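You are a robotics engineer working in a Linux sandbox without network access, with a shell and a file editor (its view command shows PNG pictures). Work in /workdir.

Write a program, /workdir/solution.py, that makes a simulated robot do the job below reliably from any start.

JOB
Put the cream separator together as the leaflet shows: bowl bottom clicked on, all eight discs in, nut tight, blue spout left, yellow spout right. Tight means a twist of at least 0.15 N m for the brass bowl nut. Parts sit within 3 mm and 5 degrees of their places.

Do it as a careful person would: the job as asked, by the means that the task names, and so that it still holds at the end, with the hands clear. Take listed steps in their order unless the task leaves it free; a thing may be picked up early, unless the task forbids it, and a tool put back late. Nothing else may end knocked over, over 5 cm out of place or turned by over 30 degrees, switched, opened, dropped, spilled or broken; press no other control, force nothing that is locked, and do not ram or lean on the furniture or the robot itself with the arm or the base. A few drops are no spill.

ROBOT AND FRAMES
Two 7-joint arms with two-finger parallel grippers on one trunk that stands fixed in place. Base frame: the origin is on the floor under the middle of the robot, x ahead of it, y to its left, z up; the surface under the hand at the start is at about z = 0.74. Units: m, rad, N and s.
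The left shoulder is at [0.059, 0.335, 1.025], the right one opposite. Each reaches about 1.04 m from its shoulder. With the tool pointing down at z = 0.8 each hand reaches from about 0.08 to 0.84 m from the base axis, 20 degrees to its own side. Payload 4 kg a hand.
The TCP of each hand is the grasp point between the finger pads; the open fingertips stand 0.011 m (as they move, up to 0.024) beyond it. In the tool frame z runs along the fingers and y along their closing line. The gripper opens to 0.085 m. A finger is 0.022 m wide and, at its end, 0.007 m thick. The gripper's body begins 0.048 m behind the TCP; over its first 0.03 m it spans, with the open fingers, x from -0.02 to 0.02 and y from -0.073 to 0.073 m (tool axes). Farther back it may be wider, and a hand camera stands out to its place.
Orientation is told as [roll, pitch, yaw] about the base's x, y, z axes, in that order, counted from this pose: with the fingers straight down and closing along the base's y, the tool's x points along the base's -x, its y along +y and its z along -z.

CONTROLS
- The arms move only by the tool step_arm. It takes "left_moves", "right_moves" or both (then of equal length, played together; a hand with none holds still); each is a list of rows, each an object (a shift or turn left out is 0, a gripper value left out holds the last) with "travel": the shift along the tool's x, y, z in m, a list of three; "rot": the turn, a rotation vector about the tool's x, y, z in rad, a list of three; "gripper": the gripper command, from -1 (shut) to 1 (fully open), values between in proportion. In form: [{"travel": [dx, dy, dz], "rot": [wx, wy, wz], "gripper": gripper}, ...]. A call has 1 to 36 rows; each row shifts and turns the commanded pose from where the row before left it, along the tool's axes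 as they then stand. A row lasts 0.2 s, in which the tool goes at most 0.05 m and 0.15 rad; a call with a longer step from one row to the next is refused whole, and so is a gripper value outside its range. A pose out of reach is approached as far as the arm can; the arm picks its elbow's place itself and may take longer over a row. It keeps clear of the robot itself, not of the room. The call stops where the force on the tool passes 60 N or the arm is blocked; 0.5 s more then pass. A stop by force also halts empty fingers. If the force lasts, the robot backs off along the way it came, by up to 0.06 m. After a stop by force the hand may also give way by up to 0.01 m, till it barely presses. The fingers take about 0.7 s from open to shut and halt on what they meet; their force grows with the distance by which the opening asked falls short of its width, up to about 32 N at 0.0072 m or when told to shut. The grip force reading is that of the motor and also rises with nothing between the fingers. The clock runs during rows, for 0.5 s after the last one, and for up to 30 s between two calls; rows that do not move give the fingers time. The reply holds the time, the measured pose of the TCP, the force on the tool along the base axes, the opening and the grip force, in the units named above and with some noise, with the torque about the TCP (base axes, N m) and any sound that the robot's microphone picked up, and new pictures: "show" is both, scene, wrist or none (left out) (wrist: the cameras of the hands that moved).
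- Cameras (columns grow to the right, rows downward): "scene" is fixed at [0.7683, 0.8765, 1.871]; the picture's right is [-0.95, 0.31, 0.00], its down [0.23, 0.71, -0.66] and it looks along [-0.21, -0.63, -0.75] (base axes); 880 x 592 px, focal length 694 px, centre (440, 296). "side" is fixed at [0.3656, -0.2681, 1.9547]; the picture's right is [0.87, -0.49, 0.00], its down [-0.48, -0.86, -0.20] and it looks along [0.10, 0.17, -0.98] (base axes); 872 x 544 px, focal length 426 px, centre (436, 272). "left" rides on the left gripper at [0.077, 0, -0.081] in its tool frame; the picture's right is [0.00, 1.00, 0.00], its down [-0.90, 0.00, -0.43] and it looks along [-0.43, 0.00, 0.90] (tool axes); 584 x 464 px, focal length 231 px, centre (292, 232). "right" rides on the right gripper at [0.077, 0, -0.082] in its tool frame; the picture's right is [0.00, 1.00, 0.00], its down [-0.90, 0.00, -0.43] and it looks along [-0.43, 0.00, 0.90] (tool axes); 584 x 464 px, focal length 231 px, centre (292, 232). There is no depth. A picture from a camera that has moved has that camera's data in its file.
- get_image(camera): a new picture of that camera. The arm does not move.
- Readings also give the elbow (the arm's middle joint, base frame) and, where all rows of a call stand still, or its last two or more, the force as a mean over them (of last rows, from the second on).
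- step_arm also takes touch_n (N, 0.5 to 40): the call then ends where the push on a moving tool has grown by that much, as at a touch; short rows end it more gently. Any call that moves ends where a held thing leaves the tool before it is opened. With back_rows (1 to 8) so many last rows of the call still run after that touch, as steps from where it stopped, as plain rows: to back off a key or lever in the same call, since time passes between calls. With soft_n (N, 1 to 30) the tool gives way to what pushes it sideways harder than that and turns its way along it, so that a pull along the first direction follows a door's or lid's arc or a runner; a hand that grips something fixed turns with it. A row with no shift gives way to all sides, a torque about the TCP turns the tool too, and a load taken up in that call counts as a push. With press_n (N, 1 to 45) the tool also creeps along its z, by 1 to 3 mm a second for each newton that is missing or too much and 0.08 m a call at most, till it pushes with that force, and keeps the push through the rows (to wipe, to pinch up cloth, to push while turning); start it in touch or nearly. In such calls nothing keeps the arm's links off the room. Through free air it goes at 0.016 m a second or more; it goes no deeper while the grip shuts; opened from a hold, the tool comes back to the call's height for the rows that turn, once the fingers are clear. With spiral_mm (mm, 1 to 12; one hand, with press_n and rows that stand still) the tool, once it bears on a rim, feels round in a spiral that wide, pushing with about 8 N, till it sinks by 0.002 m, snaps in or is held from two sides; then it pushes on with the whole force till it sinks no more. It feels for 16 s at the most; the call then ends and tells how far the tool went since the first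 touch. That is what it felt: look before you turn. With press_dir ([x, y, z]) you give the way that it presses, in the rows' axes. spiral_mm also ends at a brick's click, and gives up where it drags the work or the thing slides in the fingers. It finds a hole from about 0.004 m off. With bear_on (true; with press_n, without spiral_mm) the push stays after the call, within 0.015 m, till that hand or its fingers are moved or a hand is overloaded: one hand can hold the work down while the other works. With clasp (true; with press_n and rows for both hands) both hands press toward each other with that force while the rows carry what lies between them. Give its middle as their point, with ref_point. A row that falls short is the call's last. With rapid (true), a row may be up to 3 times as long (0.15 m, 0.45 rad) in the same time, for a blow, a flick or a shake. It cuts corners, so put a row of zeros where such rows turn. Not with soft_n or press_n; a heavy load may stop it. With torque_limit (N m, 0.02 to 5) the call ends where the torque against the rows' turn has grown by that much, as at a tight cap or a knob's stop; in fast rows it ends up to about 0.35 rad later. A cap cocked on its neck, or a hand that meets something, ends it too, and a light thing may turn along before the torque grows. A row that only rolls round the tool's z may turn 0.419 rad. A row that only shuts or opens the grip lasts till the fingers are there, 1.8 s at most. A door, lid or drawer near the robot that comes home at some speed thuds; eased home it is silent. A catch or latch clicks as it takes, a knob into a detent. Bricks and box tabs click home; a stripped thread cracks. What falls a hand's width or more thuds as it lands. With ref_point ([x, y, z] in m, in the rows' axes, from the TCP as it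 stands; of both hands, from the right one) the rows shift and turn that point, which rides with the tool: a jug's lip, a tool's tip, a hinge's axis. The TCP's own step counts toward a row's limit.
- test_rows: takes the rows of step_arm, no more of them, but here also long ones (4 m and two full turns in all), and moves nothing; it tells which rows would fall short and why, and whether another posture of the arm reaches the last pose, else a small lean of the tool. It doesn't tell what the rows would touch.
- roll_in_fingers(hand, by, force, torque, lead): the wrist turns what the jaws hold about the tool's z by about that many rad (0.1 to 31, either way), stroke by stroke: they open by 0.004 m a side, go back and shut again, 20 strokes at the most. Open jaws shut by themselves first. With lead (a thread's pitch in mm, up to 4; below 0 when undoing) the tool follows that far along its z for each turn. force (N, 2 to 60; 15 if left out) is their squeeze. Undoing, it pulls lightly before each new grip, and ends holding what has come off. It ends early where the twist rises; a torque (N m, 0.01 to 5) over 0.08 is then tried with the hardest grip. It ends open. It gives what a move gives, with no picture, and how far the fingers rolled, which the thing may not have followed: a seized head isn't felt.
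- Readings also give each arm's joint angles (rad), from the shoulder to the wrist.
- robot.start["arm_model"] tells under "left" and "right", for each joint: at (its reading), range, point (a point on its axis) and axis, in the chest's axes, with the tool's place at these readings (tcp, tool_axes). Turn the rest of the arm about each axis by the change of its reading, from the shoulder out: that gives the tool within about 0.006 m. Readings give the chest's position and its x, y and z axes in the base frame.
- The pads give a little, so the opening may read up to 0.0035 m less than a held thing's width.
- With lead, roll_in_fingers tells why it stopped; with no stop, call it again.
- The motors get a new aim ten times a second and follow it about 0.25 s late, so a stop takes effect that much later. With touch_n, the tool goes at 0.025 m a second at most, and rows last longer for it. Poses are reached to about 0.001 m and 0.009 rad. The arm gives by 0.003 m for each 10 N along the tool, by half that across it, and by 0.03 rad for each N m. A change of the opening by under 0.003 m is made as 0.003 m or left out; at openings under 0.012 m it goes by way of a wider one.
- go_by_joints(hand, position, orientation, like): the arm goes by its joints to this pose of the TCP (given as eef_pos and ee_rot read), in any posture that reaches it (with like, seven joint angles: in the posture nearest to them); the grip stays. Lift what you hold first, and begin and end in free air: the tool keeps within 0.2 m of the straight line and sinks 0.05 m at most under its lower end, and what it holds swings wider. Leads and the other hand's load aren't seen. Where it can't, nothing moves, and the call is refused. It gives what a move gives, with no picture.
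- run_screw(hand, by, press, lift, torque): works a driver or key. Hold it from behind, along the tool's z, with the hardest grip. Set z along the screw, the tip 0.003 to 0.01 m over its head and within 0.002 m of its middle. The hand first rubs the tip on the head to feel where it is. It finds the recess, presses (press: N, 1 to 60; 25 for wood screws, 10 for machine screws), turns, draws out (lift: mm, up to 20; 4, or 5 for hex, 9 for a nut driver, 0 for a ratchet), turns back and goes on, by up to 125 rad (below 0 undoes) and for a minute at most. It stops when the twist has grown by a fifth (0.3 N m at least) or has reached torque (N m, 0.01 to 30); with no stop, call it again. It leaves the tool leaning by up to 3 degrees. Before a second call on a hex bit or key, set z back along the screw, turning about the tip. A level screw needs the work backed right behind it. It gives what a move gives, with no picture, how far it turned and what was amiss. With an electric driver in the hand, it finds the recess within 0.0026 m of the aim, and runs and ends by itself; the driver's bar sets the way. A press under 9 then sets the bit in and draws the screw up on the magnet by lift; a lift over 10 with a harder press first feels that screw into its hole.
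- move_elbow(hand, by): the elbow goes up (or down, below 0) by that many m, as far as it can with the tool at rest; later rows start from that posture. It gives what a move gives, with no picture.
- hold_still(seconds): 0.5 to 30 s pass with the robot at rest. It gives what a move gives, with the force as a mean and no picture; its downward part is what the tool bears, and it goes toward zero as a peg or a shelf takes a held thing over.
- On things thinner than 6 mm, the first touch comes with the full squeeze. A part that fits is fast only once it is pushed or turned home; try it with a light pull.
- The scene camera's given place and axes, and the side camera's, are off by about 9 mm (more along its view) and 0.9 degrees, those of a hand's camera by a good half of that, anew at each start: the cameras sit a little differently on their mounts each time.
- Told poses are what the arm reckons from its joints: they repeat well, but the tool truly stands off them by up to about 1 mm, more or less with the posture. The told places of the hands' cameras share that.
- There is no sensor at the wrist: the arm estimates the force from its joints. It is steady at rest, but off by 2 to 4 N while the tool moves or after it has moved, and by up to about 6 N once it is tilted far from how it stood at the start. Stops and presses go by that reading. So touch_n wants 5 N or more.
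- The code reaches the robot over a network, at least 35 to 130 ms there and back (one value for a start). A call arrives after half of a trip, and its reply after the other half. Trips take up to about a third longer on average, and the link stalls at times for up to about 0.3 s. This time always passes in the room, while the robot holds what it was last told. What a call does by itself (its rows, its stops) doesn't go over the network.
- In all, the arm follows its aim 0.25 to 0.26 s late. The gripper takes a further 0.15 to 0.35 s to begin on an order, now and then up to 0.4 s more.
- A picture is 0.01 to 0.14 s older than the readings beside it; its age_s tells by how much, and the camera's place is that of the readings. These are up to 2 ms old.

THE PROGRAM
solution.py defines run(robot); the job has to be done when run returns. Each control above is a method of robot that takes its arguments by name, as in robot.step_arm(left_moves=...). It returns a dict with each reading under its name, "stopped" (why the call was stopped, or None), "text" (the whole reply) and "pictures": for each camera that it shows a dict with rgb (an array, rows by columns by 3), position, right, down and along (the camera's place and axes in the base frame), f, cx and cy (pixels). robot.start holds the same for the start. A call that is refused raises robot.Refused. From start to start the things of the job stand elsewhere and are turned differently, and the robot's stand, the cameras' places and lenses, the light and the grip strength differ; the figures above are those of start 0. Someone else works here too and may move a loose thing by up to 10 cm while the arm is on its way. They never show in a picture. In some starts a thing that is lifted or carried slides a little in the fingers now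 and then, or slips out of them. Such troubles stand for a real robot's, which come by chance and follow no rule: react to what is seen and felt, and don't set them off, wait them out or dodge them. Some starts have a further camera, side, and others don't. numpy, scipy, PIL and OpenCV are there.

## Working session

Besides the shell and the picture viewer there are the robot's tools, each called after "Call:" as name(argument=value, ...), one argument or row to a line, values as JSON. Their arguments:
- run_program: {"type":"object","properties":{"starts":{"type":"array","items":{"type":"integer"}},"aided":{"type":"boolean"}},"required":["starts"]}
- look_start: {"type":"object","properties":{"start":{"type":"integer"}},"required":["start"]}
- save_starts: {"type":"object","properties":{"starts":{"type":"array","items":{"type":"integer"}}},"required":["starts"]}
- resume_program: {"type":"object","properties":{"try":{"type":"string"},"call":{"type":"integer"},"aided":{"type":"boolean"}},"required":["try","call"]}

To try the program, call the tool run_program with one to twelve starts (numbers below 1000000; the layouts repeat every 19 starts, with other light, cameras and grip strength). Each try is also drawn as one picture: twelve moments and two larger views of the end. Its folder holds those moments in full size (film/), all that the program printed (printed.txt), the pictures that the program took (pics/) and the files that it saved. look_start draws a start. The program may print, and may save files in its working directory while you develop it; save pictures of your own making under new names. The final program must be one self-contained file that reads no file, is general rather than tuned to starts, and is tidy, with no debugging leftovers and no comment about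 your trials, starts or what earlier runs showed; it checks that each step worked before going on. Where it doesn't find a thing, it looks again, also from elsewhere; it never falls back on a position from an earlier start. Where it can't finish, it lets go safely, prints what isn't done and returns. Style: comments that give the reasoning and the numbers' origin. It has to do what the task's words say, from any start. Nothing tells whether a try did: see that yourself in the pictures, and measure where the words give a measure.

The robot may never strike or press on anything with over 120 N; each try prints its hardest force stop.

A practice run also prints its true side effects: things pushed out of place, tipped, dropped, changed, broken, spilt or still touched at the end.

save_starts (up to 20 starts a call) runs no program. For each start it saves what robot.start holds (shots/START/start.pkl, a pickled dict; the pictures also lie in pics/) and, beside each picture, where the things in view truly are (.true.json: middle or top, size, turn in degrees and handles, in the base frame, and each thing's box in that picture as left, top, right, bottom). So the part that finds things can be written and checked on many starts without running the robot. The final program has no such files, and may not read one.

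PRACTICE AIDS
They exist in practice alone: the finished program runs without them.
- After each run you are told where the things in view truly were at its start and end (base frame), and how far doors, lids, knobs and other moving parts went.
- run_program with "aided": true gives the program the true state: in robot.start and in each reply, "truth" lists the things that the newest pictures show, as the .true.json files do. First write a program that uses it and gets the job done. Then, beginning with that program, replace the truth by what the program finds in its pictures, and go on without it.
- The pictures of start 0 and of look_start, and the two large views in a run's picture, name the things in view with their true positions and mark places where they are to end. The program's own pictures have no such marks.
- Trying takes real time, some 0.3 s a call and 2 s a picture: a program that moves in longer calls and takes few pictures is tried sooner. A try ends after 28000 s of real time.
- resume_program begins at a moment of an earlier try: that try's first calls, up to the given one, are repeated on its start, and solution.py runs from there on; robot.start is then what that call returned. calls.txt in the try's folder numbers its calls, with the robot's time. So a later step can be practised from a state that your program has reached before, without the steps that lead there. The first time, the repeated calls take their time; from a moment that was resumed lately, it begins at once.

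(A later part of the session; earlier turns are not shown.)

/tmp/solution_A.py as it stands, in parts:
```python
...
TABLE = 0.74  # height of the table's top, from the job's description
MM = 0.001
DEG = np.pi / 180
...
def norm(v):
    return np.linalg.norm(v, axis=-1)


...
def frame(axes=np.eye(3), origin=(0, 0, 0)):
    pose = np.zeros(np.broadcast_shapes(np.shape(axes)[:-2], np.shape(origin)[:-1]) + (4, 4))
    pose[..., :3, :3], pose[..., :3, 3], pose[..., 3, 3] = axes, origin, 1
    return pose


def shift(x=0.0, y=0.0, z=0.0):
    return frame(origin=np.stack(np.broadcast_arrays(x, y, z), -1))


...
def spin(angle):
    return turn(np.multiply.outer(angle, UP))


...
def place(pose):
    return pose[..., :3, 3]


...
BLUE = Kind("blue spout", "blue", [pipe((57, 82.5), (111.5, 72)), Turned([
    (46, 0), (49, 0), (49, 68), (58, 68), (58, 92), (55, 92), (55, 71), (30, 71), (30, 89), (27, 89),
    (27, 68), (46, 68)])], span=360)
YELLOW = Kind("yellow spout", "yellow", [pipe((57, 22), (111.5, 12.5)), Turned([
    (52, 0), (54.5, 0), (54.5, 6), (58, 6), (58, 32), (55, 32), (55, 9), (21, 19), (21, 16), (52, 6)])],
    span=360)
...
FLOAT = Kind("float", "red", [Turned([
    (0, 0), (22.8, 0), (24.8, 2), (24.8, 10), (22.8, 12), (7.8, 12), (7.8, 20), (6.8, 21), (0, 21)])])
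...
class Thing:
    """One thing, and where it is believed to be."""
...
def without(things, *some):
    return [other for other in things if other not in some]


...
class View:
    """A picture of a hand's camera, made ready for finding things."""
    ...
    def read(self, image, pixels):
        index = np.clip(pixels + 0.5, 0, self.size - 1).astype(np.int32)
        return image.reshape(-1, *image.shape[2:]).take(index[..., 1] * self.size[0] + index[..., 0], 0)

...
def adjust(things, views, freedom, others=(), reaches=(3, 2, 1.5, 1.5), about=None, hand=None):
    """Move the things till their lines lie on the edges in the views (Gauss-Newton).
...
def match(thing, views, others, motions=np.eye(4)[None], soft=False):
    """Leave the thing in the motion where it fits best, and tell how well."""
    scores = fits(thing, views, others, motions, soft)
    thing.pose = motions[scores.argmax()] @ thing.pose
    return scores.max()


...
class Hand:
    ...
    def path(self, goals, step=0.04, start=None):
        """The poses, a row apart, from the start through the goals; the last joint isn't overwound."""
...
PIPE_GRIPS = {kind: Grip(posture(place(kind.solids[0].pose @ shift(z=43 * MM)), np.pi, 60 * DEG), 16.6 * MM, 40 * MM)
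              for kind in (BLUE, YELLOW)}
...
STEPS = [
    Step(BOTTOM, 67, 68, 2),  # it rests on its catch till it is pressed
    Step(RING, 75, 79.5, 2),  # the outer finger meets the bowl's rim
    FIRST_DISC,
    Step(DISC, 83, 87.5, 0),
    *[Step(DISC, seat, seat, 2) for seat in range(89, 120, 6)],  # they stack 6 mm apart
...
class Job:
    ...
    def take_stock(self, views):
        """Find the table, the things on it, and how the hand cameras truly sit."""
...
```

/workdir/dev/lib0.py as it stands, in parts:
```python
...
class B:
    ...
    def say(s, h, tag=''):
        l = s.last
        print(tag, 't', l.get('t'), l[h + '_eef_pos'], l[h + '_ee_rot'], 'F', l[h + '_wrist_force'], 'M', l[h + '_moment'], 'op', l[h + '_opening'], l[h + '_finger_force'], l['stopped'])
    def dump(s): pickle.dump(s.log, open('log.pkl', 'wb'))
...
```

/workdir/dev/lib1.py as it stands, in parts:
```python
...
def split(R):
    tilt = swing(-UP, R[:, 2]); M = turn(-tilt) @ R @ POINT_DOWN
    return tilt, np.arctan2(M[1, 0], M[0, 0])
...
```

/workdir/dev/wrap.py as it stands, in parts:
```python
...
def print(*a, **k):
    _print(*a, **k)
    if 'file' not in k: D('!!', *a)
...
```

```bash
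cd /workdir; cat src/3_vision.py; cat dev/rv.py | head -60; ls runs/042_start204/pics | sed 's/_.*//' | sort -n | uniq | head -30 | tr '\n' ' '; ls runs/042_start204/pics | sort -n | tail -12; cat runs/042_start204/pics/1003_left.json
```

```text
# ---------------------------------------------------------------------------------------------
# Seeing
# ---------------------------------------------------------------------------------------------

TRUST = 0.25  # weight of an edge point that is a pixel off; low, as neighbours share their errors
FEW = 20  # points added to each count, which discounts the fit of what is barely in view


def finger_reach(opening):
    """How far the fingertips stand beyond the TCP. They swing on links 57 mm long."""
    return (24.3 - 57.15) * MM + np.sqrt((57.15 * MM) ** 2 - (opening / 2 - 5 * MM) ** 2)


def finger_pieces(opening):
    """The convex pieces of the gripper: half their width along x, and their section in y and z."""
    gap, tip = opening / 2 / MM, finger_reach(opening) / MM
    pad = [(gap, tip), (gap + 7, tip), (gap + 13, tip - 38), (gap, tip - 38)]
    heel = [(gap + 2, tip - 38), (gap + 14, tip - 36), (gap + 31, tip - 47), (gap + 29, tip - 56),
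            (gap + 2, tip - 48)]
    inner_link = [(gap + 2, tip - 43), (gap + 12, tip - 39), (20, -72), (7, -72)]
    outer_link = [(gap + 32, tip - 48), (gap + 20, tip - 48), (30, -72), (gap / 2 + 50, -72)]
    palm = [(0, -60), (25, -60), (38, -72), (0, -72)]
    return [(half * MM, np.array(section) * [side * MM, MM]) for side in (-1, 1) for half, section
            in ((11, pad), (14, heel), (20, inner_link), (14, outer_link), (27, palm))]


def ramp(value, none, full):
    return np.clip((value - none) / (full - none), 0, 1)


def paints(red, blue, light):
    """How well colours fit each paint, from 0 to 1.

    The arguments are the logarithms of red to green, blue to green and brightness, less the same
    of the brown table top; that takes out the camera's cast and the light. The ramps lie between
    the ranges that were measured on the things and on the top.
    """
    grey = ramp(blue - red, 0.1, 0.22) * ramp(red, -0.45, -0.3)
    return {"table": ramp(np.hypot(red, blue), 0.12, 0.07) * ramp(abs(light), 0.9, 0.6),
            "steel": grey * ramp(light, -1.1, -0.7),
            "white": grey * ramp(light, 0.1, 0.55),
            "red": ramp(red, 0.12, 0.3) * ramp(blue, -0.5, -0.3),
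            "blue": ramp(blue, 0.3, 0.45) * ramp(red, -0.25, -0.4),
            "yellow": ramp(blue, -0.1, -0.25) * ramp(red, 0.25, 0.12),
            "green": ramp(red, -0.3, -0.5) * ramp(blue, 0.3, 0.15),
            "wood": ramp(light, 0.3, 0.55) * ramp(blue, 0.12, 0.04) * ramp(red, 0.15, 0.05),
            "black": grey * ramp(light, -0.2, -0.55)}


PAINTS = {name: number for number, name in enumerate(paints(0, 0, 0))}


class View:
    """A picture of a hand's camera, made ready for finding things."""

    def __init__(self, picture, hand):
        axes = np.c_[picture["right"], picture["down"], picture["along"]]
        self.told = frame(Rotation.from_matrix(axes).as_matrix(), picture["position"])
        if hand.camera is None:
            hand.camera = inverse(hand.measured) @ self.told
        self.hand, self.tool, self.opening = hand, self.told @ inverse(hand.camera), hand.opening
        self.focal = picture["f"]
        self.centre = np.array([picture["cx"], picture["cy"]]) - 0.5  # counted in pixels' middles
        self.size = np.array(picture["rgb"].shape[1::-1])

        image = cv2.GaussianBlur(np.float32(picture["rgb"]), (0, 0), 0.7)
        dx, dy = (cv2.Sobel(image, cv2.CV_32F, *way, scale=1 / 8) for way in ((1, 0), (0, 1)))
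        # The doubled angle of each edge, as a vector whose length is near 1 where it is distinct.
        doubled = np.dstack([(dx * dx - dy * dy).sum(2), (2 * dx * dy).sum(2)]) \
            / ((dx * dx + dy * dy).sum(2, keepdims=True) + 6 ** 2)
        self.sharp, self.soft = np.float16(doubled), np.float16(cv2.GaussianBlur(doubled, (0, 0), 2))
        self.image = np.uint8(image + 0.5)
        self.mask_fingers()

    @cached_property
    def paints(self):
        """How well each pixel fits each paint, from 0 to 255."""
        logs = np.log(np.float32(np.dstack([self.image, self.image.mean(2)])) + 6)
        tones = np.dstack([logs[..., 0] - logs[..., 1], logs[..., 2] - logs[..., 1], logs[..., 3]])
        # In front of the robot, most of what is seen is the table's top.
        pixels, _ = self.project(lattice(np.arange(0.42, 0.75, 0.01), spread(0.5, 0.01), [TABLE]))
        pixels = pixels[self.read(self.free, pixels)]
        if self.hand.brown is None or len(pixels) > 300:
            self.hand.brown = np.median(self.read(tones, pixels), 0)
        tones -= self.hand.brown
        # Its sheen changes slowly over the picture, so each pixel is set against the top near it.
        top = np.float32(self.free & (abs(tones) < (0.1, 0.1, 0.5)).all(2))[..., None]
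        sums = cv2.blur(np.dstack([tones * top, top]), (121, 121))
        tones -= sums[..., :3] / (sums[..., 3:] + 0.03)
        return np.dstack([np.uint8(255 * fit) for fit in paints(*np.moveaxis(tones, 2, 0)).values()])

    def mask_fingers(self):
        """Mark as free what shows the room rather than the gripper or the picture's border."""
        covered = np.zeros(self.size[::-1], np.uint8)
        for half, section in finger_pieces(self.opening):
            corners = np.array([(x, y, z) for x in (-half, half) for y, z in section])
            pixels, _ = self.project(moved(self.tool, corners))
            cv2.fillConvexPoly(covered, cv2.convexHull(pixels.round().astype(np.int32)), 1)
        self.free = np.cumsum(cv2.dilate(covered, np.ones((7, 7))), 0) == 0  # the hand rises from below
        self.free[[0, 1, -2, -1]] = self.free[:, [0, 1, -2, -1]] = False

    @property
    def pose(self):
        return self.told @ self.hand.mount

    @property
    def eye(self):
        return place(self.pose)

    def project(self, points):
        local = (points - self.eye) @ self.pose[:3, :3]
        depth = np.maximum(local[..., 2], 5 * MM)
        return local[..., :2] / depth[..., None] * self.focal + self.centre, depth

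    def read(self, image, pixels):
        index = np.clip(pixels + 0.5, 0, self.size - 1).astype(np.int32)
        return image.reshape(-1, *image.shape[2:]).take(index[..., 1] * self.size[0] + index[..., 0], 0)

    def shows(self, paint, points):
        """How well the colour in the place of each point fits the paint, from 0 to 1."""
        pixels, _ = self.project(points)
        return self.read(self.paints[..., PAINTS[paint]] * self.free, pixels) / 255

    def visible(self, points, directions, things):
        """The points of lines that the things don't hide, and the lines' normals in the picture."""
        keep = self.read(self.free, self.project(points)[0])
        for thing in things:
            keep[keep] = ~thing.hides(points[keep], self.eye)
        points, directions = points[keep], directions[keep]
        along = unit(self.project(points + 0.1 * MM * directions)[0] - self.project(points)[0])
        return points, along[:, ::-1] * [1, -1]

    def lines(self, thing, others=(), gap=4):
        """The thing's visible lines, a point every so many pixels."""
        gap = gap * norm(thing.middle - self.eye) / self.focal
        return self.visible(*thing.lines(self.eye, gap), [thing, *others])

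    def agreement(self, pixels, normals, soft=False):
        """For each point, 1 on a distinct edge that runs its way, -1 across one, 0 on none."""
        (x, y), edges = np.float32(normals.T), self.read(self.soft if soft else self.sharp, pixels)
        return edges[..., 0] * (x * x - y * y) + edges[..., 1] * (2 * x * y)

    def slide(self, points, normals, reach):
        """As edges(), but all points move as one: no line can then be taken for its neighbour."""
        slides, pixels = lattice(spread(reach, 1), spread(reach, 1)), self.project(points)[0]
        scores = np.concatenate([self.agreement(pixels + some[:, None], normals).sum(1) for some in batches(slides)])
        distinct = scores.max() > 0.35 * (len(points) + FEW)
        return normals @ slides[scores.argmax()], np.full(len(points), float(distinct))

    def edges(self, points, normals, reach):
        """How far along each normal (pixels) the nearest distinct edge lies, and its weight."""
        steps = spread(reach + 1, 0.25)
        pixels = (self.project(points)[0][:, None] + steps[:, None] * normals[:, None]).astype(np.float32)
        samples = cv2.remap(np.float32(self.image), pixels, None, cv2.INTER_CUBIC)
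        slope, steps = norm(samples[:, 4:] - samples[:, :-4]), steps[3:-3]
        before, here, after = slope[:, :-2], slope[:, 1:-1], slope[:, 2:]
        merit = (here >= before) * (here > after) * here / (here + 20) * np.exp(-(steps / reach) ** 2)
        best = np.arange(len(points)), merit.argmax(1)
        bend = np.minimum(before[best] - 2 * here[best] + after[best], -1e-6)
        offset = steps[best[1]] + np.clip(0.125 * (before[best] - after[best]) / bend, -0.25, 0.25)
        return offset, (merit[best] > 0) * here[best] ** 2 / (here[best] ** 2 + 15 ** 2)

    def band(self, points, normals):
        """As edges(), but for the middle of a red band within 9 mm."""
        pixels, depths = self.project(points)
        steps = np.outer(self.focal / depths, spread(9 * MM, 0.25 * MM))
        pixels = pixels[:, None] + steps[..., None] * normals[:, None]
        red = self.read(self.paints, pixels)[..., PAINTS["red"]] / 255
        whole = self.read(self.free, pixels).all(1) & (red.mean(1) > 0.12)
        return (red * steps).sum(1) / (red.sum(1) + 1e-6), 1.0 * whole

    def misses(self, thing, others, reach):
        """Points on the thing, their normals, how far along these they are seen, and how surely."""
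        if thing.kind is RING:  # its edges lie too close together to be told apart
            points, directions = Turned.ring(*RING.solids[0].corners.mean(0), 2 * MM)
            points, directions = moved(thing.pose, points), directions @ thing.pose[:3, :3].T
            points, normals = self.visible(points, directions, others)
            return points, normals, *self.band(points, normals)
        points, normals = self.lines(thing, others)
        if len(points) < 8:
            return points, normals, np.zeros(len(points)), np.zeros(len(points))
        return points, normals, *(self.slide if reach > 3 else self.edges)(points, normals, reach)


def adjust(things, views, freedom, others=(), reaches=(3, 2, 1.5, 1.5), about=None, hand=None):
    """Move the things till their lines lie on the edges in the views (Gauss-Newton).

    freedom says how far a thing may be off, along and about the x, y and z of the frame "about";
    without one, those of the base, at the thing's middle. reaches tell for each round how many
    pixels away an edge is sought. With a hand, the mount of its camera is found too.
    """
    spreads = np.r_[np.tile(freedom, len(things)), [4 * MM] * 3, [0.6 * DEG] * 3] + 1e-9
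    if hand is None:
        spreads[-6:] = 1e-9
    total = np.zeros(len(spreads))
    pivots = [frame(origin=thing.middle) if about is None else about for thing in things]
    for reach in reaches:
        matrix, vector = np.diag(spreads ** -2), -total / spreads ** 2
        for (number, thing), view in product(enumerate(things), views):
            points, normals, offsets, weights = view.misses(thing, without(others, thing), reach)
            weights = TRUST * weights / (1 + (offsets / (0.35 * reach)) ** 2)
            pixels, depths = view.project(points)
            axes, pivot = view.pose[:3, :3], pivots[number]
            sway = (normals * (pixels - view.centre)).sum(1)
            slopes = np.c_[normals * view.focal, -sway] / depths[:, None] @ axes.T
            rows = np.c_[slopes @ pivot[:3, :3], np.cross(points - place(pivot), slopes) @ pivot[:3, :3],
                         -slopes @ axes, -np.cross(points - view.eye, slopes) @ axes]
            index = np.r_[6 * number:6 * number + 6, -6:0]
            matrix[np.ix_(index, index)] += rows.T @ (rows * weights[:, None])
            vector[index] += rows.T @ (weights * offsets)
        step = spreads * np.linalg.solve(matrix * np.outer(spreads, spreads), vector * spreads)
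        total += step
        for thing, pivot, own in zip(things, pivots, step.reshape(-1, 6)):
            thing.pose = pivot @ motion(own) @ inverse(pivot) @ thing.pose
        if hand is not None:
            hand.mount = hand.mount @ motion(step[-6:])


"""views of real-solution runs"""
import sys,pickle,glob,time,numpy as np
sys.path.insert(0,'/workdir/dev')
from mont import mont,lab
for f in sorted(glob.glob('/workdir/src/[1-7]_*.py')): exec(compile(open(f).read(),f,'exec'))
np.set_printoptions(precision=1,suppress=True,linewidth=200)
KINDS={k.name:k for k in list(globals().values()) if isinstance(k,Kind)}
class Run:
    def __init__(s,run):
        s.dir=glob.glob(f'/workdir/runs/{run}')[0]; s.L=[]
        for name in sorted(glob.glob(s.dir+'/views*.pkl')):
            f=open(name,'rb')
            while f.peek(1):
                r=pickle.load(f); s.L+=r if isinstance(r,list) else [r]
        assert s.L
        s.hands={}
        for side in ('left','right'):
            h=s.hands[side]=Hand(None,{side+'_ee_rot':[0,0,0],side+'_eef_pos':[0,0,0]},side); last=[r for r in s.L if r['side']==side]
            if last: h.mount=last[-1]['mount']; h.camera=last[-1]['camera']
    def rgb(s,n): return cv2.imdecode(s.L[n]['picture']['rgb'],1)
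    def view(s,n):
        r=s.L[n]; h=s.hands[r['side']]; h.readings=r['st']; h.brown=h.brown
        v=View(dict(r['picture'],rgb=s.rgb(n)),h); v.rgb=s.rgb(n); v.n=n; return v
    def things(s,n):
        out=[]
        for name,pose,fitted,held in s.L[n]['things']:
            t=Thing(KINDS[name],pose.copy(),fitted); t.held=held; out.append(t)
        return out
def over(v,things,sc=2,crop=None,others=None,mask=False,gap=4):
    im=v.rgb.copy()
    if mask: im[~v.free]=(im[~v.free]*.6+[0,80,0]).astype(np.uint8)
    im=cv2.resize(im,None,fx=sc,fy=sc,interpolation=cv2.INTER_CUBIC)
    for t in things:
        P,n=v.lines(t,[o for o in (others or things) if o is not t],gap)
        for x,y in ((v.project(P)[0]+.5)*sc-.5).round().astype(int): im[max(y-(sc>2),0):y+1,max(x-(sc>2),0):x+1]=(255,0,255)
    if crop is not None: im=im[int(max(crop[1],0)*sc):int(crop[3]*sc),int(max(crop[0],0)*sc):int(crop[2]*sc)]
    return im
def zoom(v,t,size=420,others=None,k=1.05,draw=True):
    u,d=v.project(t.middle); r=min(t.kind.bound*v.focal/d*k,290); sc=size/(2*r)
    return over(v,([t] if draw is True else draw or []),sc,(u[0]-r,u[1]-r,u[0]+r,u[1]+r),others)[:size,:size]
def sheet(ims,cols,path='/tmp/o.png',names=None):
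    H=max(i.shape[0] for i in ims); W=max(i.shape[1] for i in ims); rows=-(-len(ims)//cols)
    out=np.zeros((rows*H,cols*W,3),np.uint8)
    for n,i in enumerate(ims):
        y,x=n//cols*H,n%cols*W; out[y:y+i.shape[0],x:x+i.shape[1]]=i
        if names: cv2.putText(out,str(names[n]),(x+3,y+14),0,.45,(255,255,0),1,cv2.LINE_AA)
    cv2.imwrite(path,out[...,::-1])
000 006 008 011 013 015 018 021 025 027 029 032 034 037 040 046 050 055 061 065 072 078 081 098 101 106 113 118 122 126 1050_left.json
1050_left.png
1052_right.json
1052_right.png
1064_left.json
1064_left.png
1066_right.json
1066_right.png
1072_right.json
1072_right.png
1075_right.json
1075_right.pngcat: runs/042_start204/pics/1003_left.json: No such file or directory
```

```bash
cd /workdir; sed -n 1,110p src/5_arms.py; grep -n "YELLOW\|CHAMBER\|^TANK\|^BLUE\|^PLUG" src/2_shapes.py
```

```text
# ---------------------------------------------------------------------------------------------
# Arms
# ---------------------------------------------------------------------------------------------

DOWN = np.diag([1.0, -1.0, -1.0, 1.0])  # the tool with its fingers down and its camera ahead
TOLD_ZERO = np.diag([-1.0, 1.0, -1.0])  # the tool's axes at roll, pitch and yaw 0
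UPPER_ARM, FOREARM, WRIST_TO_TCP = 0.4208, 0.3143, 0.3095  # from the robot's arm model


def posture(origin, facing, lean=0.0):
    """A tool pose whose camera stands out toward the bearing "facing"; a lean puts it on top."""
    return frame(origin=origin) @ spin(facing) @ pitch(-lean) @ DOWN


def lean_and_facing(pose):
    lean = swing(-UP, axis(pose))
    return lean, heading(turn(-lean) @ pose)


def rows_between(poses):
    return [{"travel": place(step).tolist(), "rot": rotation_vector(step).tolist()}
            for step in inverse(poses[:-1]) @ poses[1:]]


@lru_cache(None)
def hand_skin(opening):
    """Points over the hand up to the wrist, and what share of a margin each needs: fingertips none."""
    points = [(x, *(corner + share * side)) for half, section in finger_pieces(opening)
              for corner, side in zip(section, np.roll(section, -1, 0) - section)
              for share in np.arange(0, 1, 1 / np.ceil(norm(side) / (7 * MM)))
              for x in np.linspace(-half, half, 4)]
    body = Turned([(0, 0), (47, 0), (47, 290), (0, 290)], shift(z=-362 * MM))
    knuckles = Block((28, 124 + 0.15 * opening / MM, 34), shift(z=-83 * MM))
    camera = Block((80, 56, 95), shift(72 * MM, 0, -112 * MM))
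    palm = lattice(spread(20 * MM, 10 * MM), spread(20 * MM, 10 * MM), [-48 * MM])
    points = np.vstack([points, palm] + [moved(solid.pose, solid.skin(20 * MM)) for solid in (body, knuckles, camera)])
    return points, ramp(points[:, 2], -30 * MM, -72 * MM)


class Hand:
    """One arm with its gripper and camera."""

    def __init__(self, robot, readings, side):
        self.robot, self.readings, self.side = robot, readings, side
        self.sign = 1 if side == "left" else -1
        self.shoulder = np.array([0.06, 0.332 * self.sign, 1.0248])
        self.home = posture((0.33, 0.52 * self.sign, 1.10), 0.0)  # clear of the other arm's work
        self.camera = self.brown = None  # the camera's told place on the tool; its table colour
        self.mount = np.eye(4)  # how the camera truly sits, from its told place
        self.load = self.grip = self.taken_at = None  # the thing in the fingers, how they have it, from where
        self.heard = ""  # the sounds during this hand's moves
        self.pose = self.measured  # where the tool is aimed

    def reading(self, name):
        return np.array(self.readings[f"{self.side}_{name}"])

    @property
    def measured(self):
        axes = Rotation.from_euler("xyz", self.reading("ee_rot")).as_matrix() @ TOLD_ZERO
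        return frame(axes, self.reading("eef_pos"))

    @property
    def opening(self):
        return float(self.reading("opening"))

    @property
    def twisted(self):
        """Whether the shoulder or the wrist has flipped over, as each may when it passes through
        its straight position. The wrist tells that only while the fingers point down."""
        joints = abs(self.reading("joint angles"))
        return joints[0] > 1.9 or joints[2] > 1.6 or (joints[4] > 1.5 and tilt(self.pose @ DOWN) < 35 * DEG)

    def shut_on(self, grip):
        """Whether the opening fits the grip. The pads give, so it may read 3.5 mm less."""
        return max(grip.width - 3.6 * MM, 0.5 * MM) < self.opening < grip.width + 4 * MM

    def wrist(self, poses):
        """Where the wrist is, from the shoulder."""
        return place(poses) - WRIST_TO_TCP * axis(poses) - self.shoulder

    def bearing(self, pose):
        return np.arctan2(*self.wrist(pose)[1::-1])

    def strain(self, poses):
        """How awkward each pose is for the arm with its elbow up: 0 at ease, infinite past a limit."""
        wrist = self.wrist(poses)
        stretch, outward = norm(wrist)[..., None], unit(wrist)
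        along = (UPPER_ARM ** 2 - FOREARM ** 2 + stretch ** 2) / (2 * stretch)
        upward = unit(UP - outward * outward[..., 2:])
        elbow = along * outward + np.sqrt(np.maximum(UPPER_ARM ** 2 - along ** 2, 0)) * upward
        bend = np.arccos(np.clip((unit(wrist - elbow) * axis(poses)).sum(-1), -1, 1))
        facing = np.arctan2(poses[..., 1, 0] + poses[..., 0, 1], poses[..., 0, 0] - poses[..., 1, 1])
        twist = wrap(facing - np.arctan2(wrist[..., 1], wrist[..., 0]))
        # The joints allow a stretch of 0.243 to 0.735 m, a bend of 2.04 and a twist of 3.05 rad.
        shares = np.array([ramp(stretch[..., 0], 0.66, 0.722), ramp(stretch[..., 0], 0.34, 0.255),
                           ramp(bend, 1.7, 2.0), ramp(abs(twist), 0.5, 2.7),
                           ramp(norm((wrist + self.shoulder)[..., :2]), 0.36, 0.2)])
        return np.where(shares.max(0) < 1, (shares ** 2).sum(0), np.inf)

    def reaches(self, poses):
        """Whether the poses come within the arm's limits and stay there."""
        within = np.isfinite(self.strain(poses))
        return within[within.argmax():].all()

    def path(self, goals, step=0.04, start=None):
        """The poses, a row apart, from the start through the goals; the last joint isn't overwound."""
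        poses = [self.pose if start is None else start]
        lean, facing = lean_and_facing(poses[0])
        twist = wrap(facing - self.bearing(poses[0]))
        if start is None and abs(twist) > 2.4:  # only the joint tells which way round it is wound
180:BLUE = Kind("blue spout", "blue", [pipe((57, 82.5), (111.5, 72)), Turned([
183:YELLOW = Kind("yellow spout", "yellow", [pipe((57, 22), (111.5, 12.5)), Turned([
186:CHAMBER = Kind("float chamber", "white", [Turned([
191:TANK = Kind("tank", "steel", [Turned([
195:PLUG = Kind("plug", "black", [Turned([
```

```bash
cd /workdir; cat runs/042_start204/pics/1064_left.json; echo; sed -n 150,235p src/2_shapes.py; grep -n "def seat\b" -A16 src/6_plans.py;  grep -n "def offset" -A8 src/6_plans.py; grep -n "^STEPS" -B14 -A16 src/*.py | cut -c1-170; nproc
```

```text
{"position": [0.6358, 0.0627, 1.0185], "right": [-0.9998, -0.0179, 0.0031], "down": [-0.0165, 0.8245, -0.5656], "along": [0.0076, -0.5656, -0.8246], "f": 231.4, "cx": 292.0, "cy": 232.0, "age_s": 0.047}
                    pose = shift(z=TABLE) @ pitch(angle) @ shift(-corner[0], 0, -corner[1])
                    roll = next(roll for roll in np.arange(180) * DEG if self.above_table(pose @ spin(roll)))
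                    poses += [pose @ spin(each) for each in {roll, -roll}]
        return [shift(*-moved(pose, self.middle[None])[0, :2]) @ pose for pose in poses]


def pipe(start, end):
    """The pipe of a spout, between two points (radius, height; mm) on the part's x side."""
    run = np.subtract(end, start)
    pose = shift(start[0] * MM, 0, start[1] * MM) @ pitch(np.arctan2(*run))
    return Turned([(0, 0), (8.3, 0), (8.3, norm(run)), (0, norm(run))], pose)


# The sections were measured in close pictures of the parts, to about half a millimetre.
BASE = Kind("base", "green", [Turned([
    (0, 0), (70, 0), (70, 7), (62, 7), (58, 56), (54, 60), (45, 60), (45, 63), (43, 66.5), (4, 66.5),
    (4, 96), (0, 96)])])
BOTTOM = Kind("bowl bottom", "steel", [Turned([
    (4.7, 0), (40, 0), (40, 14), (38, 14), (38, 8), (25, 8), (11.5, 30), (7.8, 30), (7.8, 107),
    (5.5, 110), (4.7, 110)])])
RING = Kind("rubber ring", "red", [Turned([(32, 0), (37, 0), (37, 5), (32, 5)])], two_way=True)
DISC = Kind("disc", "steel", [Turned([
    (29, 0), (31, 0), (16, 22), (12.8, 22), (12.8, 26), (8.5, 26), (8.5, 21), (15, 21)])])
TOP_DISC = Kind("top disc", "white", [Turned([
    (29, 0), (31, 0), (16, 22), (13, 22), (13, 36), (8.5, 36), (8.5, 21), (15, 21)])])
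HOOD = Kind("hood", "steel", [Turned([
    (35, 0), (37, 0), (37, 50), (17, 79), (17, 88), (8.5, 88), (8.5, 82), (15, 79), (35, 50)])])
NUT = Kind("nut", "yellow", [Turned([
    (8.7, 0), (14.1, 0), (14.8, 0.7), (14.8, 9), (14.1, 9.7), (8.7, 9.7), (8.3, 9.3), (8.3, 0.4)])],
    two_way=True)
BLUE = Kind("blue spout", "blue", [pipe((57, 82.5), (111.5, 72)), Turned([
    (46, 0), (49, 0), (49, 68), (58, 68), (58, 92), (55, 92), (55, 71), (30, 71), (30, 89), (27, 89),
    (27, 68), (46, 68)])], span=360)
YELLOW = Kind("yellow spout", "yellow", [pipe((57, 22), (111.5, 12.5)), Turned([
    (52, 0), (54.5, 0), (54.5, 6), (58, 6), (58, 32), (55, 32), (55, 9), (21, 19), (21, 16), (52, 6)])],
    span=360)
CHAMBER = Kind("float chamber", "white", [Turned([
    (52, 0), (54.5, 0), (54.5, 6), (58, 6), (58, 40), (55, 40), (55, 12), (28.5, 12), (28.5, 21.5),
    (26, 21.5), (26, 12), (3.5, 12), (3.5, 6), (52, 6)])])
FLOAT = Kind("float", "red", [Turned([
    (0, 0), (22.8, 0), (24.8, 2), (24.8, 10), (22.8, 12), (7.8, 12), (7.8, 20), (6.8, 21), (0, 21)])])
TANK = Kind("tank", "steel", [Turned([
    (52, 0), (54.5, 0), (54.5, 6), (58, 6), (68, 34), (69.5, 63.5), (71.5, 63.5), (71.5, 65.5),
    (67.5, 65.5), (66.5, 34), (56, 9), (11.5, 9), (11.5, 27), (6.5, 27), (6.5, 9), (0, 9), (0, 6),
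    (52, 6)])])
PLUG = Kind("plug", "black", [Turned([
    (0, 0), (4.5, 0), (5.8, 2), (5.8, 61), (10.1, 61), (10.8, 61.7), (10.8, 78), (8.9, 80), (0, 80)])])
STAND = Kind("wooden stand", "wood", [Block((57, 57, 26), shift(z=13 * MM))], span=90)
REST = Kind("wooden rest", "wood", [Block((8, 60, 10), shift(x * MM, 0, 5 * MM)) for x in (-25, 25)]
            + [Block((42, 8, 4), shift(z=2 * MM))], span=180)
LEAFLET = Kind("leaflet", "white", [Block((297, 420, 2), pitch(-58 * DEG) @ shift(148.5 * MM))],
               span=60)  # it faces the reader


@dataclass(eq=False)
class Thing:
    """One thing, and where it is believed to be."""

    kind: Kind
    pose: np.ndarray
    fitted: bool = False  # whether it sits in its place on the separator
    propped: bool = False  # whether it leans on something rather than rests on the table
    strayed: bool = False  # whether it was lost, and may have fallen over

    @property
    def lies(self):
        return 20 * DEG < tilt(self.pose) < 160 * DEG

    @property
    def aimed(self):
        """Whether a turn about the vertical changes how it looks."""
        return self.kind.span > 0 or self.lies

    @property
    def middle(self):
        return moved(self.pose, self.kind.middle[None])[0]

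    @property
    def skin(self):
        return moved(self.pose, self.kind.skin)

    def footprint(self):
        return cv2.convexHull(self.skin[:, :2].astype(np.float32))

    def overlaps(self, other):
        """Whether the two claim the same spot of the table. Things may lie on the wooden ones, and
167:    def seat(self, step, height):
168-        """The part's pose at a height. A loose one has 1.5 mm of play on its host; half of that
169-        is used to bring it nearer to the base's axis, so that offsets don't add up."""
170-        off = sum((self.offset(thing) for thing in self.fitted() if thing.kind is step.host), np.zeros(3))
171-        off -= unit(off) * min(norm(off), 0.7 * MM)
172-        return shift(*(place(self.base.pose) + off)[:2], TABLE + height * MM) @ spin(step.facing * DEG)
173-
174-    def offset(self, thing):
175-        """The level way from the base's axis to the thing's middle."""
176-        return (thing.middle - self.base.middle) * (1, 1, 0)
177-
178-    def off_axis(self, thing):
179-        return norm(self.offset(thing))
180-
181-    def lift(self, thing):
182-        """How far the thing has to go straight up to be free of the separator, or of the table."""
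183-        floor = self.top() + 12 * MM if self.off_axis(thing) < BLUE.foot else TABLE + LIFT
174:    def offset(self, thing):
175-        """The level way from the base's axis to the thing's middle."""
176-        return (thing.middle - self.base.middle) * (1, 1, 0)
177-
178-    def off_axis(self, thing):
179-        return norm(self.offset(thing))
180-
181-    def lift(self, thing):
182-        """How far the thing has to go straight up to be free of the separator, or of the table."""
src/6_plans.py-87-
src/6_plans.py-88-@dataclass
src/6_plans.py-89-class Step:
src/6_plans.py-90-    """A step of the leaflet. Heights are those of the part's foot over the table, in mm."""
src/6_plans.py-91-
src/6_plans.py-92-    kind: Kind
src/6_plans.py-93-    seat: float  # where it ends
src/6_plans.py-94-    stop: float  # where the way down in the fingers ends
src/6_plans.py-95-    press: float  # how much farther the hand is aimed, to make sure
src/6_plans.py-96-    host: Kind = None  # what it sits on, if it does so loosely
src/6_plans.py-97-    facing: float = 0.0  # degrees from ahead to the left, for a spout
src/6_plans.py-98-
src/6_plans.py-99-
src/6_plans.py-100-FIRST_DISC = Step(DISC, 77, 87.5, 0)  # any lower, the tube's end would meet the palm
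src/6_plans.py:101:STEPS = [
src/6_plans.py-102-    Step(BOTTOM, 67, 68, 2),  # it rests on its catch till it is pressed
src/6_plans.py-103-    Step(RING, 75, 79.5, 2),  # the outer finger meets the bowl's rim
src/6_plans.py-104-    FIRST_DISC,
src/6_plans.py-105-    Step(DISC, 83, 87.5, 0),
src/6_plans.py-106-    *[Step(DISC, seat, seat, 2) for seat in range(89, 120, 6)],  # they stack 6 mm apart
src/6_plans.py-107-    Step(TOP_DISC, 125, 125, 2),
src/6_plans.py-108-    Step(HOOD, 80.5, 80.5, 2),
src/6_plans.py-109-    Step(NUT, 169, 176.5, 2),  # it rests on the start of the thread
src/6_plans.py-110-    # The rest sit loosely on each other, and a hand that still pressed would drag them as it opens.
src/6_plans.py-111-    Step(BLUE, 60, 60, 0, BASE, facing=90),
src/6_plans.py-112-    Step(YELLOW, 146, 146, 0, BLUE, facing=-90),
src/6_plans.py-113-    Step(CHAMBER, 172, 172, 0, YELLOW),
src/6_plans.py-114-    Step(FLOAT, 184.5, 184.5, 0, CHAMBER),
src/6_plans.py-115-    Step(TANK, 206, 206, 0, CHAMBER),
src/6_plans.py-116-    Step(PLUG, 215, 215, 0, TANK),
src/6_plans.py-117-]
2
```

```bash
cd /workdir; cat > dev/endoff.py <<'E'
"""offsets of the upper parts from the base, from the last pictures of a plain run"""
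import sys,glob,json,os,numpy as np
from PIL import Image
for f in sorted(glob.glob('/workdir/src/[1-7]_*.py')): exec(compile(open(f).read(),f,'exec'))
np.set_printoptions(precision=1,suppress=True,linewidth=200)
def load(f):
    p=json.load(open(f)); p['rgb']=np.array(Image.open(f[:-4]+'png').convert('RGB')); return p
def analyse(d):
    fs=sorted([f for f in glob.glob(d+'/pics/*.json') if 'left' in f.split('/')[-1] or 'right' in f.split('/')[-1]],key=lambda f:int(os.path.basename(f).split('_')[0]))
    fs=[f for f in fs if not os.path.basename(f).startswith('000')]
    rd={}
    for s in ('left','right'): rd.update({s+'_ee_rot':[0,0,0],s+'_eef_pos':[0,0,0],s+'_opening':.085})
    class R: start=rd
    job=Job(R); H={h.side:h for h in job.hands}; rd=job.hands[0].readings
    for h in job.hands: h.camera=frame(np.c_[[0,1,0],[-.9026,0,-.4305],[-.4305,0,.9026]],[.077,0,-.0815])
    side=lambda f:'left' if 'left' in os.path.basename(f) else 'right'
    views=[View(load(f),H[side(f)]) for f in fs[:14]]
    job.take_stock(views); sc=job.scene
    base=sc.base; b0=place(base.pose).copy()
    for s in ('left','right'): rd[s+'_opening']=PIPE_GRIPS[BLUE].gap
    sight=[f for f in fs[-12:] if abs(json.load(open(f))['along'][0])<.08 and abs(json.load(open(f))['along'][2]+.82)<.06][-2:]
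    out=[]
    for f in sight:
        v=View(load(f),H[side(f)])
        parts=[Thing(st.kind,shift(b0[0],b0[1],TABLE+st.seat*MM)@spin(st.facing*DEG),True) for st in STEPS[-6:] if st.kind is not FLOAT]
        b=replace(base); al=[b]+parts
        adjust(al,[v],[2*MM,2*MM,0,0,0,0],al,(4,3,2,1.5,1.5,1.5))
        out.append([(p.middle-base.middle)[:2]/MM if p.kind not in (BLUE,YELLOW) else (place(p.pose)-b0)[:2]/MM for p in al])
        print('  ',os.path.basename(f),' '.join(f'{p.kind.name[:7]}={o}({match(p,[v],without(al,p)):.2f})' for p,o in zip(al,out[-1])))
    m=np.mean(out,0)
    print(d.split('/')[-1],'survey axis',b0[:2]/MM,' '.join(f'{p.kind.name[:7]}={o}|{norm(o):.1f}' for p,o in zip(al,m)),flush=True)
for d in sys.argv[1:]: analyse(d)
E
(timeout 200 python3 dev/endoff.py runs/042_start203 runs/042_start205 > /tmp/e1.txt 2>&1 &  timeout 200 python3 dev/endoff.py runs/042_start204 runs/042_start200 > /tmp/e2.txt 2>&1; wait); cat /tmp/e1.txt /tmp/e2.txt
```

```text
   835_left.json base=[ 0.1 -0.6](0.51) blue sp=[1.6 0.6](0.42) yellow =[1.4 2.1](0.64) float c=[1.3 2.1](0.74) tank=[1.4 2.1](0.59) plug=[0. 0.](0.00)
   837_right.json base=[-0.2 -0.5](0.56) blue sp=[1.  0.7](0.50) yellow =[1.1 1.2](0.49) float c=[0.7 0.8](0.66) tank=[0.8 0.3](0.59) plug=[0. 0.](0.13)
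042_start203 survey axis [538.  -29.4] base=[-0.1 -0.6]|0.6 blue sp=[1.3 0.7]|1.5 yellow =[1.3 1.7]|2.1 float c=[1.  1.5]|1.8 tank=[1.1 1.2]|1.6 plug=[0. 0.]|0.0
   812_right.json base=[-0.3 -1.1](0.48) blue sp=[ 1.3 -1. ](0.50) yellow =[ 1.  -0.2](0.41) float c=[1.  0.2](0.67) tank=[ 0.8 -0.7](0.61) plug=[0. 0.](0.07)
   816_right.json base=[-1.5  0.6](0.24) blue sp=[ 1.1 -1. ](0.22) yellow =[ 0.1 -0.3](0.38) float c=[0.6 0.1](0.41) tank=[ 1.1 -0.1](0.81) plug=[ 0.8 -0.4](0.51)
042_start205 survey axis [538.6 -30.2] base=[-0.9 -0.3]|0.9 blue sp=[ 1.2 -1. ]|1.6 yellow =[ 0.6 -0.2]|0.6 float c=[0.8 0.1]|0.8 tank=[ 0.9 -0.4]|1.0 plug=[ 0.4 -0.2]|0.5
   1066_right.json base=[ 0.1 -0.7](0.44) blue sp=[0.7 0.3](0.48) yellow =[1.9 0. ](0.40) float c=[ 3.2 -0.9](0.65) tank=[ 2.8 -2.7](0.52) plug=[-0. -0.](-0.01)
   1072_right.json base=[ 0.2 -1.1](0.26) blue sp=[0.5 0.1](0.27) yellow =[ 2.1 -0.1](0.20) float c=[ 1.7 -0.6](0.38) tank=[ 2.8 -1.4](0.83) plug=[ 3.2 -1. ](0.57)
042_start204 survey axis [ 637.5 -130.7] base=[ 0.1 -0.9]|0.9 blue sp=[0.6 0.2]|0.6 yellow =[ 2. -0.]|2.0 float c=[ 2.5 -0.7]|2.6 tank=[ 2.8 -2.1]|3.5 plug=[ 1.6 -0.5]|1.7
   908_right.json base=[-1.   0.5](0.58) blue sp=[ 2.  -0.2](0.49) yellow =[ 0.6 -0.5](0.50) float c=[1.7 0.1](0.71) tank=[1.5 0.2](0.47) plug=[-0.1 -0. ](-0.02)
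   912_right.json base=[-0.   0.2](0.27) blue sp=[0.9 0.1](0.21) yellow =[-1.4  0.2](0.45) float c=[0.6 1. ](0.29) tank=[ 1.1 -0.1](0.79) plug=[ 1.6 -0.4](0.49)
042_start200 survey axis [487.5  69.5] base=[-0.5  0.3]|0.6 blue sp=[ 1.4 -0. ]|1.4 yellow =[-0.4 -0.2]|0.4 float c=[1.2 0.6]|1.3 tank=[1.3 0. ]|1.3 plug=[ 0.7 -0.2]|0.8
```

```bash
cd /workdir; sed -i "s/^    sight=.*/    sight=[f for f in fs[-14:] if abs(json.load(open(f))['along'][0])<.12 and abs(json.load(open(f))['position'][2]-1.012)<.02 and abs(json.load(open(f))['along'][2]+.82)<.03]/; s/    m=np.mean(out,0)/    m=np.mean(out[-2:],0)/" dev/endoff.py
(timeout 250 python3 dev/endoff.py runs/042_start20{4,0,1,2,3,5} > /tmp/e1.txt 2>&1 &  timeout 250 python3 dev/endoff.py runs/042_start20{6,7,8,9} runs/042_start21{0,1} > /tmp/e2.txt 2>&1; wait); cat /tmp/e1.txt /tmp/e2.txt
```

```text
   1035_left.json base=[1.6 0.4](0.46) blue sp=[-0.5  1.4](0.50) yellow =[-1.   1.6](0.56) float c=[-2.7  1.2](0.68) tank=[-2.5  2.5](0.48) plug=[0. 0.](0.00)
   1050_left.json base=[ 1.3 -0.2](0.47) blue sp=[-0.3  1.9](0.50) yellow =[0.1 2.2](0.59) float c=[1.9 2.6](0.66) tank=[2.3 3.8](0.56) plug=[0. 0.](0.00)
   1064_left.json base=[ 0.7 -0.3](0.43) blue sp=[0.4 1. ](0.48) yellow =[1.9 1.6](0.61) float c=[3.2 0.4](0.71) tank=[2.8 0.2](0.54) plug=[0. 0.](0.00)
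042_start204 survey axis [ 637.5 -130.7] base=[ 1.  -0.2]|1.0 blue sp=[0.1 1.4]|1.5 yellow =[1.  1.9]|2.2 float c=[2.5 1.5]|2.9 tank=[2.5 2. ]|3.2 plug=[0. 0.]|0.0
   891_left.json base=[-0.4 -0. ](0.52) blue sp=[2.2 0.2](0.48) yellow =[0.6 0.7](0.60) float c=[-0.4 -0.4](0.72) tank=[-0.5 -0.2](0.56) plug=[0. 0.](0.00)
   906_left.json base=[-0.3 -0.1](0.53) blue sp=[1.5 0. ](0.45) yellow =[0.7 0.7](0.55) float c=[1.4 1.6](0.73) tank=[1.1 1.5](0.60) plug=[0. 0.](0.00)
042_start200 survey axis [487.5  69.5] base=[-0.4 -0.1]|0.4 blue sp=[1.9 0.1]|1.9 yellow =[0.6 0.7]|0.9 float c=[0.5 0.6]|0.8 tank=[0.3 0.6]|0.7 plug=[0. 0.]|0.0
   896_left.json base=[-0.6  0. ](0.49) blue sp=[-0.6  1. ](0.48) yellow =[-1.8  1.9](0.57) float c=[-2.7  2. ](0.65) tank=[-2.9  3. ](0.49) plug=[0. 0.](0.00)
   901_left.json base=[-0.8  0.2](0.49) blue sp=[-0.5  1.3](0.50) yellow =[-1.8  1.9](0.60) float c=[-2.7  2. ](0.66) tank=[-3.   2.8](0.52) plug=[0. 0.](0.00)
   924_left.json base=[-0.7  0.1](0.49) blue sp=[-1.  1.](0.47) yellow =[-2.7  1.3](0.57) float c=[-3.7  1.7](0.72) tank=[-3.3  1.8](0.45) plug=[0. 0.](0.00)
   938_left.json base=[-0.6  0.1](0.52) blue sp=[-0.5  1.3](0.50) yellow =[-0.8  1.3](0.60) float c=[0.1 1. ](0.65) tank=[-0.3  2.4](0.52) plug=[0. 0.](0.00)
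   953_left.json base=[-0.5 -0. ](0.51) blue sp=[-0.1  1. ](0.47) yellow =[0.9 1.4](0.59) float c=[1.9 1.1](0.67) tank=[1.8 2.3](0.55) plug=[0. 0.](0.00)
042_start201 survey axis [637.9  19.8] base=[-0.6  0. ]|0.6 blue sp=[-0.3  1.1]|1.2 yellow =[0.1 1.4]|1.4 float c=[1.  1.1]|1.5 tank=[0.8 2.4]|2.5 plug=[0. 0.]|0.0
   821_left.json base=[-0.7 -0.6](0.51) blue sp=[ 0.1 -0.1](0.50) yellow =[ 0.2 -0.5](0.61) float c=[-0.  -1.5](0.66) tank=[-0.2 -1.2](0.57) plug=[0. 0.](0.00)
   835_left.json base=[-0.8 -0.7](0.54) blue sp=[-0.1  0. ](0.45) yellow =[0.3 0.1](0.56) float c=[1.3 0.7](0.74) tank=[1.3 0.8](0.58) plug=[0. 0.](0.00)
042_start202 survey axis [537.8 -80.7] base=[-0.7 -0.7]|1.0 blue sp=[ 0.  -0.1]|0.1 yellow =[ 0.3 -0.2]|0.3 float c=[ 0.6 -0.4]|0.7 tank=[ 0.5 -0.2]|0.6 plug=[0. 0.]|0.0
   835_left.json base=[ 0.1 -0.6](0.51) blue sp=[1.6 0.6](0.42) yellow =[1.4 2.1](0.64) float c=[1.3 2.1](0.74) tank=[1.4 2.1](0.59) plug=[0. 0.](0.00)
042_start203 survey axis [538.  -29.4] base=[ 0.1 -0.6]|0.6 blue sp=[1.6 0.6]|1.7 yellow =[1.4 2.1]|2.6 float c=[1.3 2.1]|2.5 tank=[1.4 2.1]|2.5 plug=[0. 0.]|0.0
   795_left.json base=[-1.4 -0.8](0.50) blue sp=[-0.6 -1. ](0.49) yellow =[-1.  -0.7](0.61) float c=[-0.7 -0.7](0.70) tank=[-0.4 -0.9](0.57) plug=[0. 0.](0.00)
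   810_left.json base=[-0.8 -1. ](0.47) blue sp=[-0.1 -0.4](0.46) yellow =[-0.3  0.2](0.51) float c=[-0.3  0.7](0.67) tank=[-0.3  1.5](0.60) plug=[0. 0.](0.00)
042_start205 survey axis [538.6 -30.2] base=[-1.1 -0.9]|1.4 blue sp=[-0.4 -0.7]|0.7 yellow =[-0.7 -0.3]|0.7 float c=[-0.5 -0. ]|0.5 tank=[-0.3  0.3]|0.5 plug=[0. 0.]|0.0
   833_left.json base=[0.1 0.7](0.51) blue sp=[0.3 0.9](0.41) yellow =[0.6 1.1](0.59) float c=[-0.1  0.7](0.63) tank=[-0.6  1.9](0.57) plug=[0. 0.](0.00)
042_start206 survey axis [587.4 -81. ] base=[0.1 0.7]|0.7 blue sp=[0.3 0.9]|0.9 yellow =[0.6 1.1]|1.2 float c=[-0.1  0.7]|0.8 tank=[-0.6  1.9]|2.0 plug=[0. 0.]|0.0
   802_left.json base=[-0.2 -0.2](0.49) blue sp=[-0.1 -0.6](0.38) yellow =[1.  0.3](0.61) float c=[1.8 0. ](0.70) tank=[2.3 0.5](0.58) plug=[0. 0.](0.00)
042_start207 survey axis [538.2  20. ] base=[-0.2 -0.2]|0.3 blue sp=[-0.1 -0.6]|0.6 yellow =[1.  0.3]|1.1 float c=[1.8 0. ]|1.8 tank=[2.3 0.5]|2.4 plug=[0. 0.]|0.0
   815_left.json base=[-0.1 -0.6](0.54) blue sp=[-0.  -0.7](0.49) yellow =[-0.4  0. ](0.58) float c=[-1.5 -0.9](0.69) tank=[-1.1 -0.5](0.59) plug=[0. 0.](0.00)
042_start208 survey axis [637.2  19.3] base=[-0.1 -0.6]|0.6 blue sp=[-0.  -0.7]|0.7 yellow =[-0.4  0. ]|0.4 float c=[-1.5 -0.9]|1.8 tank=[-1.1 -0.5]|1.2 plug=[0. 0.]|0.0
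   968_left.json base=[-0.3 -0.3](0.58) blue sp=[ 0.3 -0.2](0.45) yellow =[ 0.4 -0.4](0.59) float c=[-0.4 -1.4](0.76) tank=[-0.5 -1.4](0.55) plug=[0. 0.](0.00)
   982_left.json base=[-0.5 -0.3](0.53) blue sp=[ 0.1 -0.7](0.37) yellow =[ 0.9 -0.1](0.57) float c=[0.3 0.2](0.67) tank=[0.3 1.5](0.58) plug=[0. 0.](0.00)
042_start209 survey axis [ 637.6 -130.7] base=[-0.4 -0.3]|0.5 blue sp=[ 0.2 -0.5]|0.5 yellow =[ 0.6 -0.2]|0.7 float c=[-0.  -0.6]|0.6 tank=[-0.1  0. ]|0.1 plug=[0. 0.]|0.0
   816_left.json base=[-0.2 -0. ](0.57) blue sp=[0.2 0.1](0.53) yellow =[0.1 0. ](0.57) float c=[-0.4  0.3](0.64) tank=[0.5 1. ](0.57) plug=[0. 0.](0.00)
042_start210 survey axis [ 587.8 -130.7] base=[-0.2 -0. ]|0.2 blue sp=[0.2 0.1]|0.2 yellow =[0.1 0. ]|0.1 float c=[-0.4  0.3]|0.5 tank=[0.5 1. ]|1.2 plug=[0. 0.]|0.0
   918_left.json base=[0.6 0.1](0.60) blue sp=[ 0.5 -0.6](0.50) yellow =[-0.1  0.1](0.58) float c=[-1.3  0.1](0.75) tank=[-1.4 -0. ](0.57) plug=[0. 0.](0.00)
   932_left.json base=[0.5 0.1](0.58) blue sp=[ 0.2 -0.8](0.41) yellow =[-0.3  0.1](0.57) float c=[0.5 0.7](0.75) tank=[0.9 0.7](0.60) plug=[0. 0.](0.00)
042_start211 survey axis [636.6 -81.3] base=[0.6 0.1]|0.6 blue sp=[ 0.4 -0.7]|0.8 yellow =[-0.2  0.1]|0.2 float c=[-0.4  0.4]|0.6 tank=[-0.3  0.3]|0.4 plug=[0. 0.]|0.0
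```

```bash
cd /workdir; python3 -c "
from PIL import Image
fs=['1050_left','1052_right','1064_left','1066_right','1072_right','1075_right']
M=Image.new('RGB',(584*3,464*2))
for i,f in enumerate(fs): M.paste(Image.open(f'runs/042_start204/pics/{f}.png'),((i%3)*584,(i//3)*464))
M.save('/tmp/o.png')"; grep -n "PLUG:" -A8 src/6_plans.py | head -30; grep -n "def grips\|def pinch\|class Grip" -A22 src/6_plans.py | head -70
```

```text
58:    PLUG: grips(21.6, 36, 70.5, (0, 15, 30, 45, 60, 85), depth=7),
59-}
60-# A part that has fallen over or stands hemmed in is taken across its widest, from any side. One that
61-# is too wide for that is taken by its foot ring or its rim, with a lean that lets the wrist turn it over.
62-ANY_LEAN = range(30, 181, 10)
63-FOOT_GRIPS = grips(2.5, 14, 2.7, (60, 67, 74), radius=53.2, flare=180, depth=5, inset=11)
64-ROUGH_GRIPS = {kind: [replace(grip, cost=1.0, rough=True) for grip in choices] for kind, choices in {
65-    DISC: grips(62, 76, 1, ANY_LEAN, depth=8),
66-    TOP_DISC: grips(62, 76, 1, ANY_LEAN, depth=8),
--
75:    PLUG: grips(21.6, 30, 70.5, ANY_LEAN, depth=2.5) + grips(11.6, 20, 25, range(50, 131, 20), depth=2),
76-}.items()}
77-# A plug that has fallen into the tank leaves little room beside it, and only at some spots of its stem.
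78-ROUGH_GRIPS[PLUG] += [replace(grip, cost=4.0, rough=True) for height in (17, 28, 42)
79-                      for grip in grips(11.6, 17, height, range(70, 111, 10), depth=0.5)]
80-
81-# At the foot of the tube, only a lean keeps the palm off the tube's end.
82-SEATED_DISC_GRIP = grips(25.6, 40, 21, (33,), inset=10, climb=3)[0]
83-# A spout in its seat is turned by its pipe, from outside; the lean keeps the camera off the tank.
6:class Grip:
7-    pose: np.ndarray  # of the tool, in the part's frame
8-    width: float  # of what lies between the pads
9-    gap: float  # the opening for coming and going
10-    cost: float = 0.0
11-    rough: bool = False  # good only for putting the part on the table
12-
13-    @property
14-    def slack(self):
15-        """The opening for letting go in the seat, where there is little room. The gripper gets to
16-        one under 12 mm only by way of a wider one."""
17-        return min(self.gap, max(self.width + 8 * MM, 12.5 * MM))
18-
19-
20:def grips(width, gap, height, leans, radius=0, flare=0, depth=0, inset=0, climb=0, cost=0):
21-    """The grips on one place of a part, best lean first (mm and degrees).
22-
23-    The pads close across the axis, or on a wall at the radius that may flare outward. They meet the
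24-    part at the height, and their ends reach past that by the depth. Where a leaning pad's lower
25-    corner would hit something, the pad touches nearer to that corner by the inset, or higher by up
26-    to the climb.
27-    """
28-    found = []
29-    for (rank, lean), side in product(enumerate(leans), (-1, 1) if radius else (1,)):
30-        wall = shift(0, side * radius * MM, (height + climb * np.sin(lean * DEG)) * MM) \
31-            @ turn([-side * flare * DEG, 0, 0])
32-        for way in (1, -1) if lean else (1,):
33-            pads = shift(way * inset * (lean > 0) * MM, 0, depth * MM - finger_reach(width * MM))
34-            more = 0.3 * rank + (way < 0) * (lean / 45) ** 2  # the camera is best on top
35-            found.append(Grip(wall @ pitch(-way * lean * DEG) @ DOWN @ pads, width * MM, gap * MM, cost + more))
36-    return found
37-
38-
39-def turned_round(choices):
40-    """The grips all round a part whose turn matters, so that one grip means one turn."""
41-    return [replace(grip, pose=spin(angle * DEG) @ grip.pose) for grip in choices for angle in range(0, 360, 20)]
42-
```

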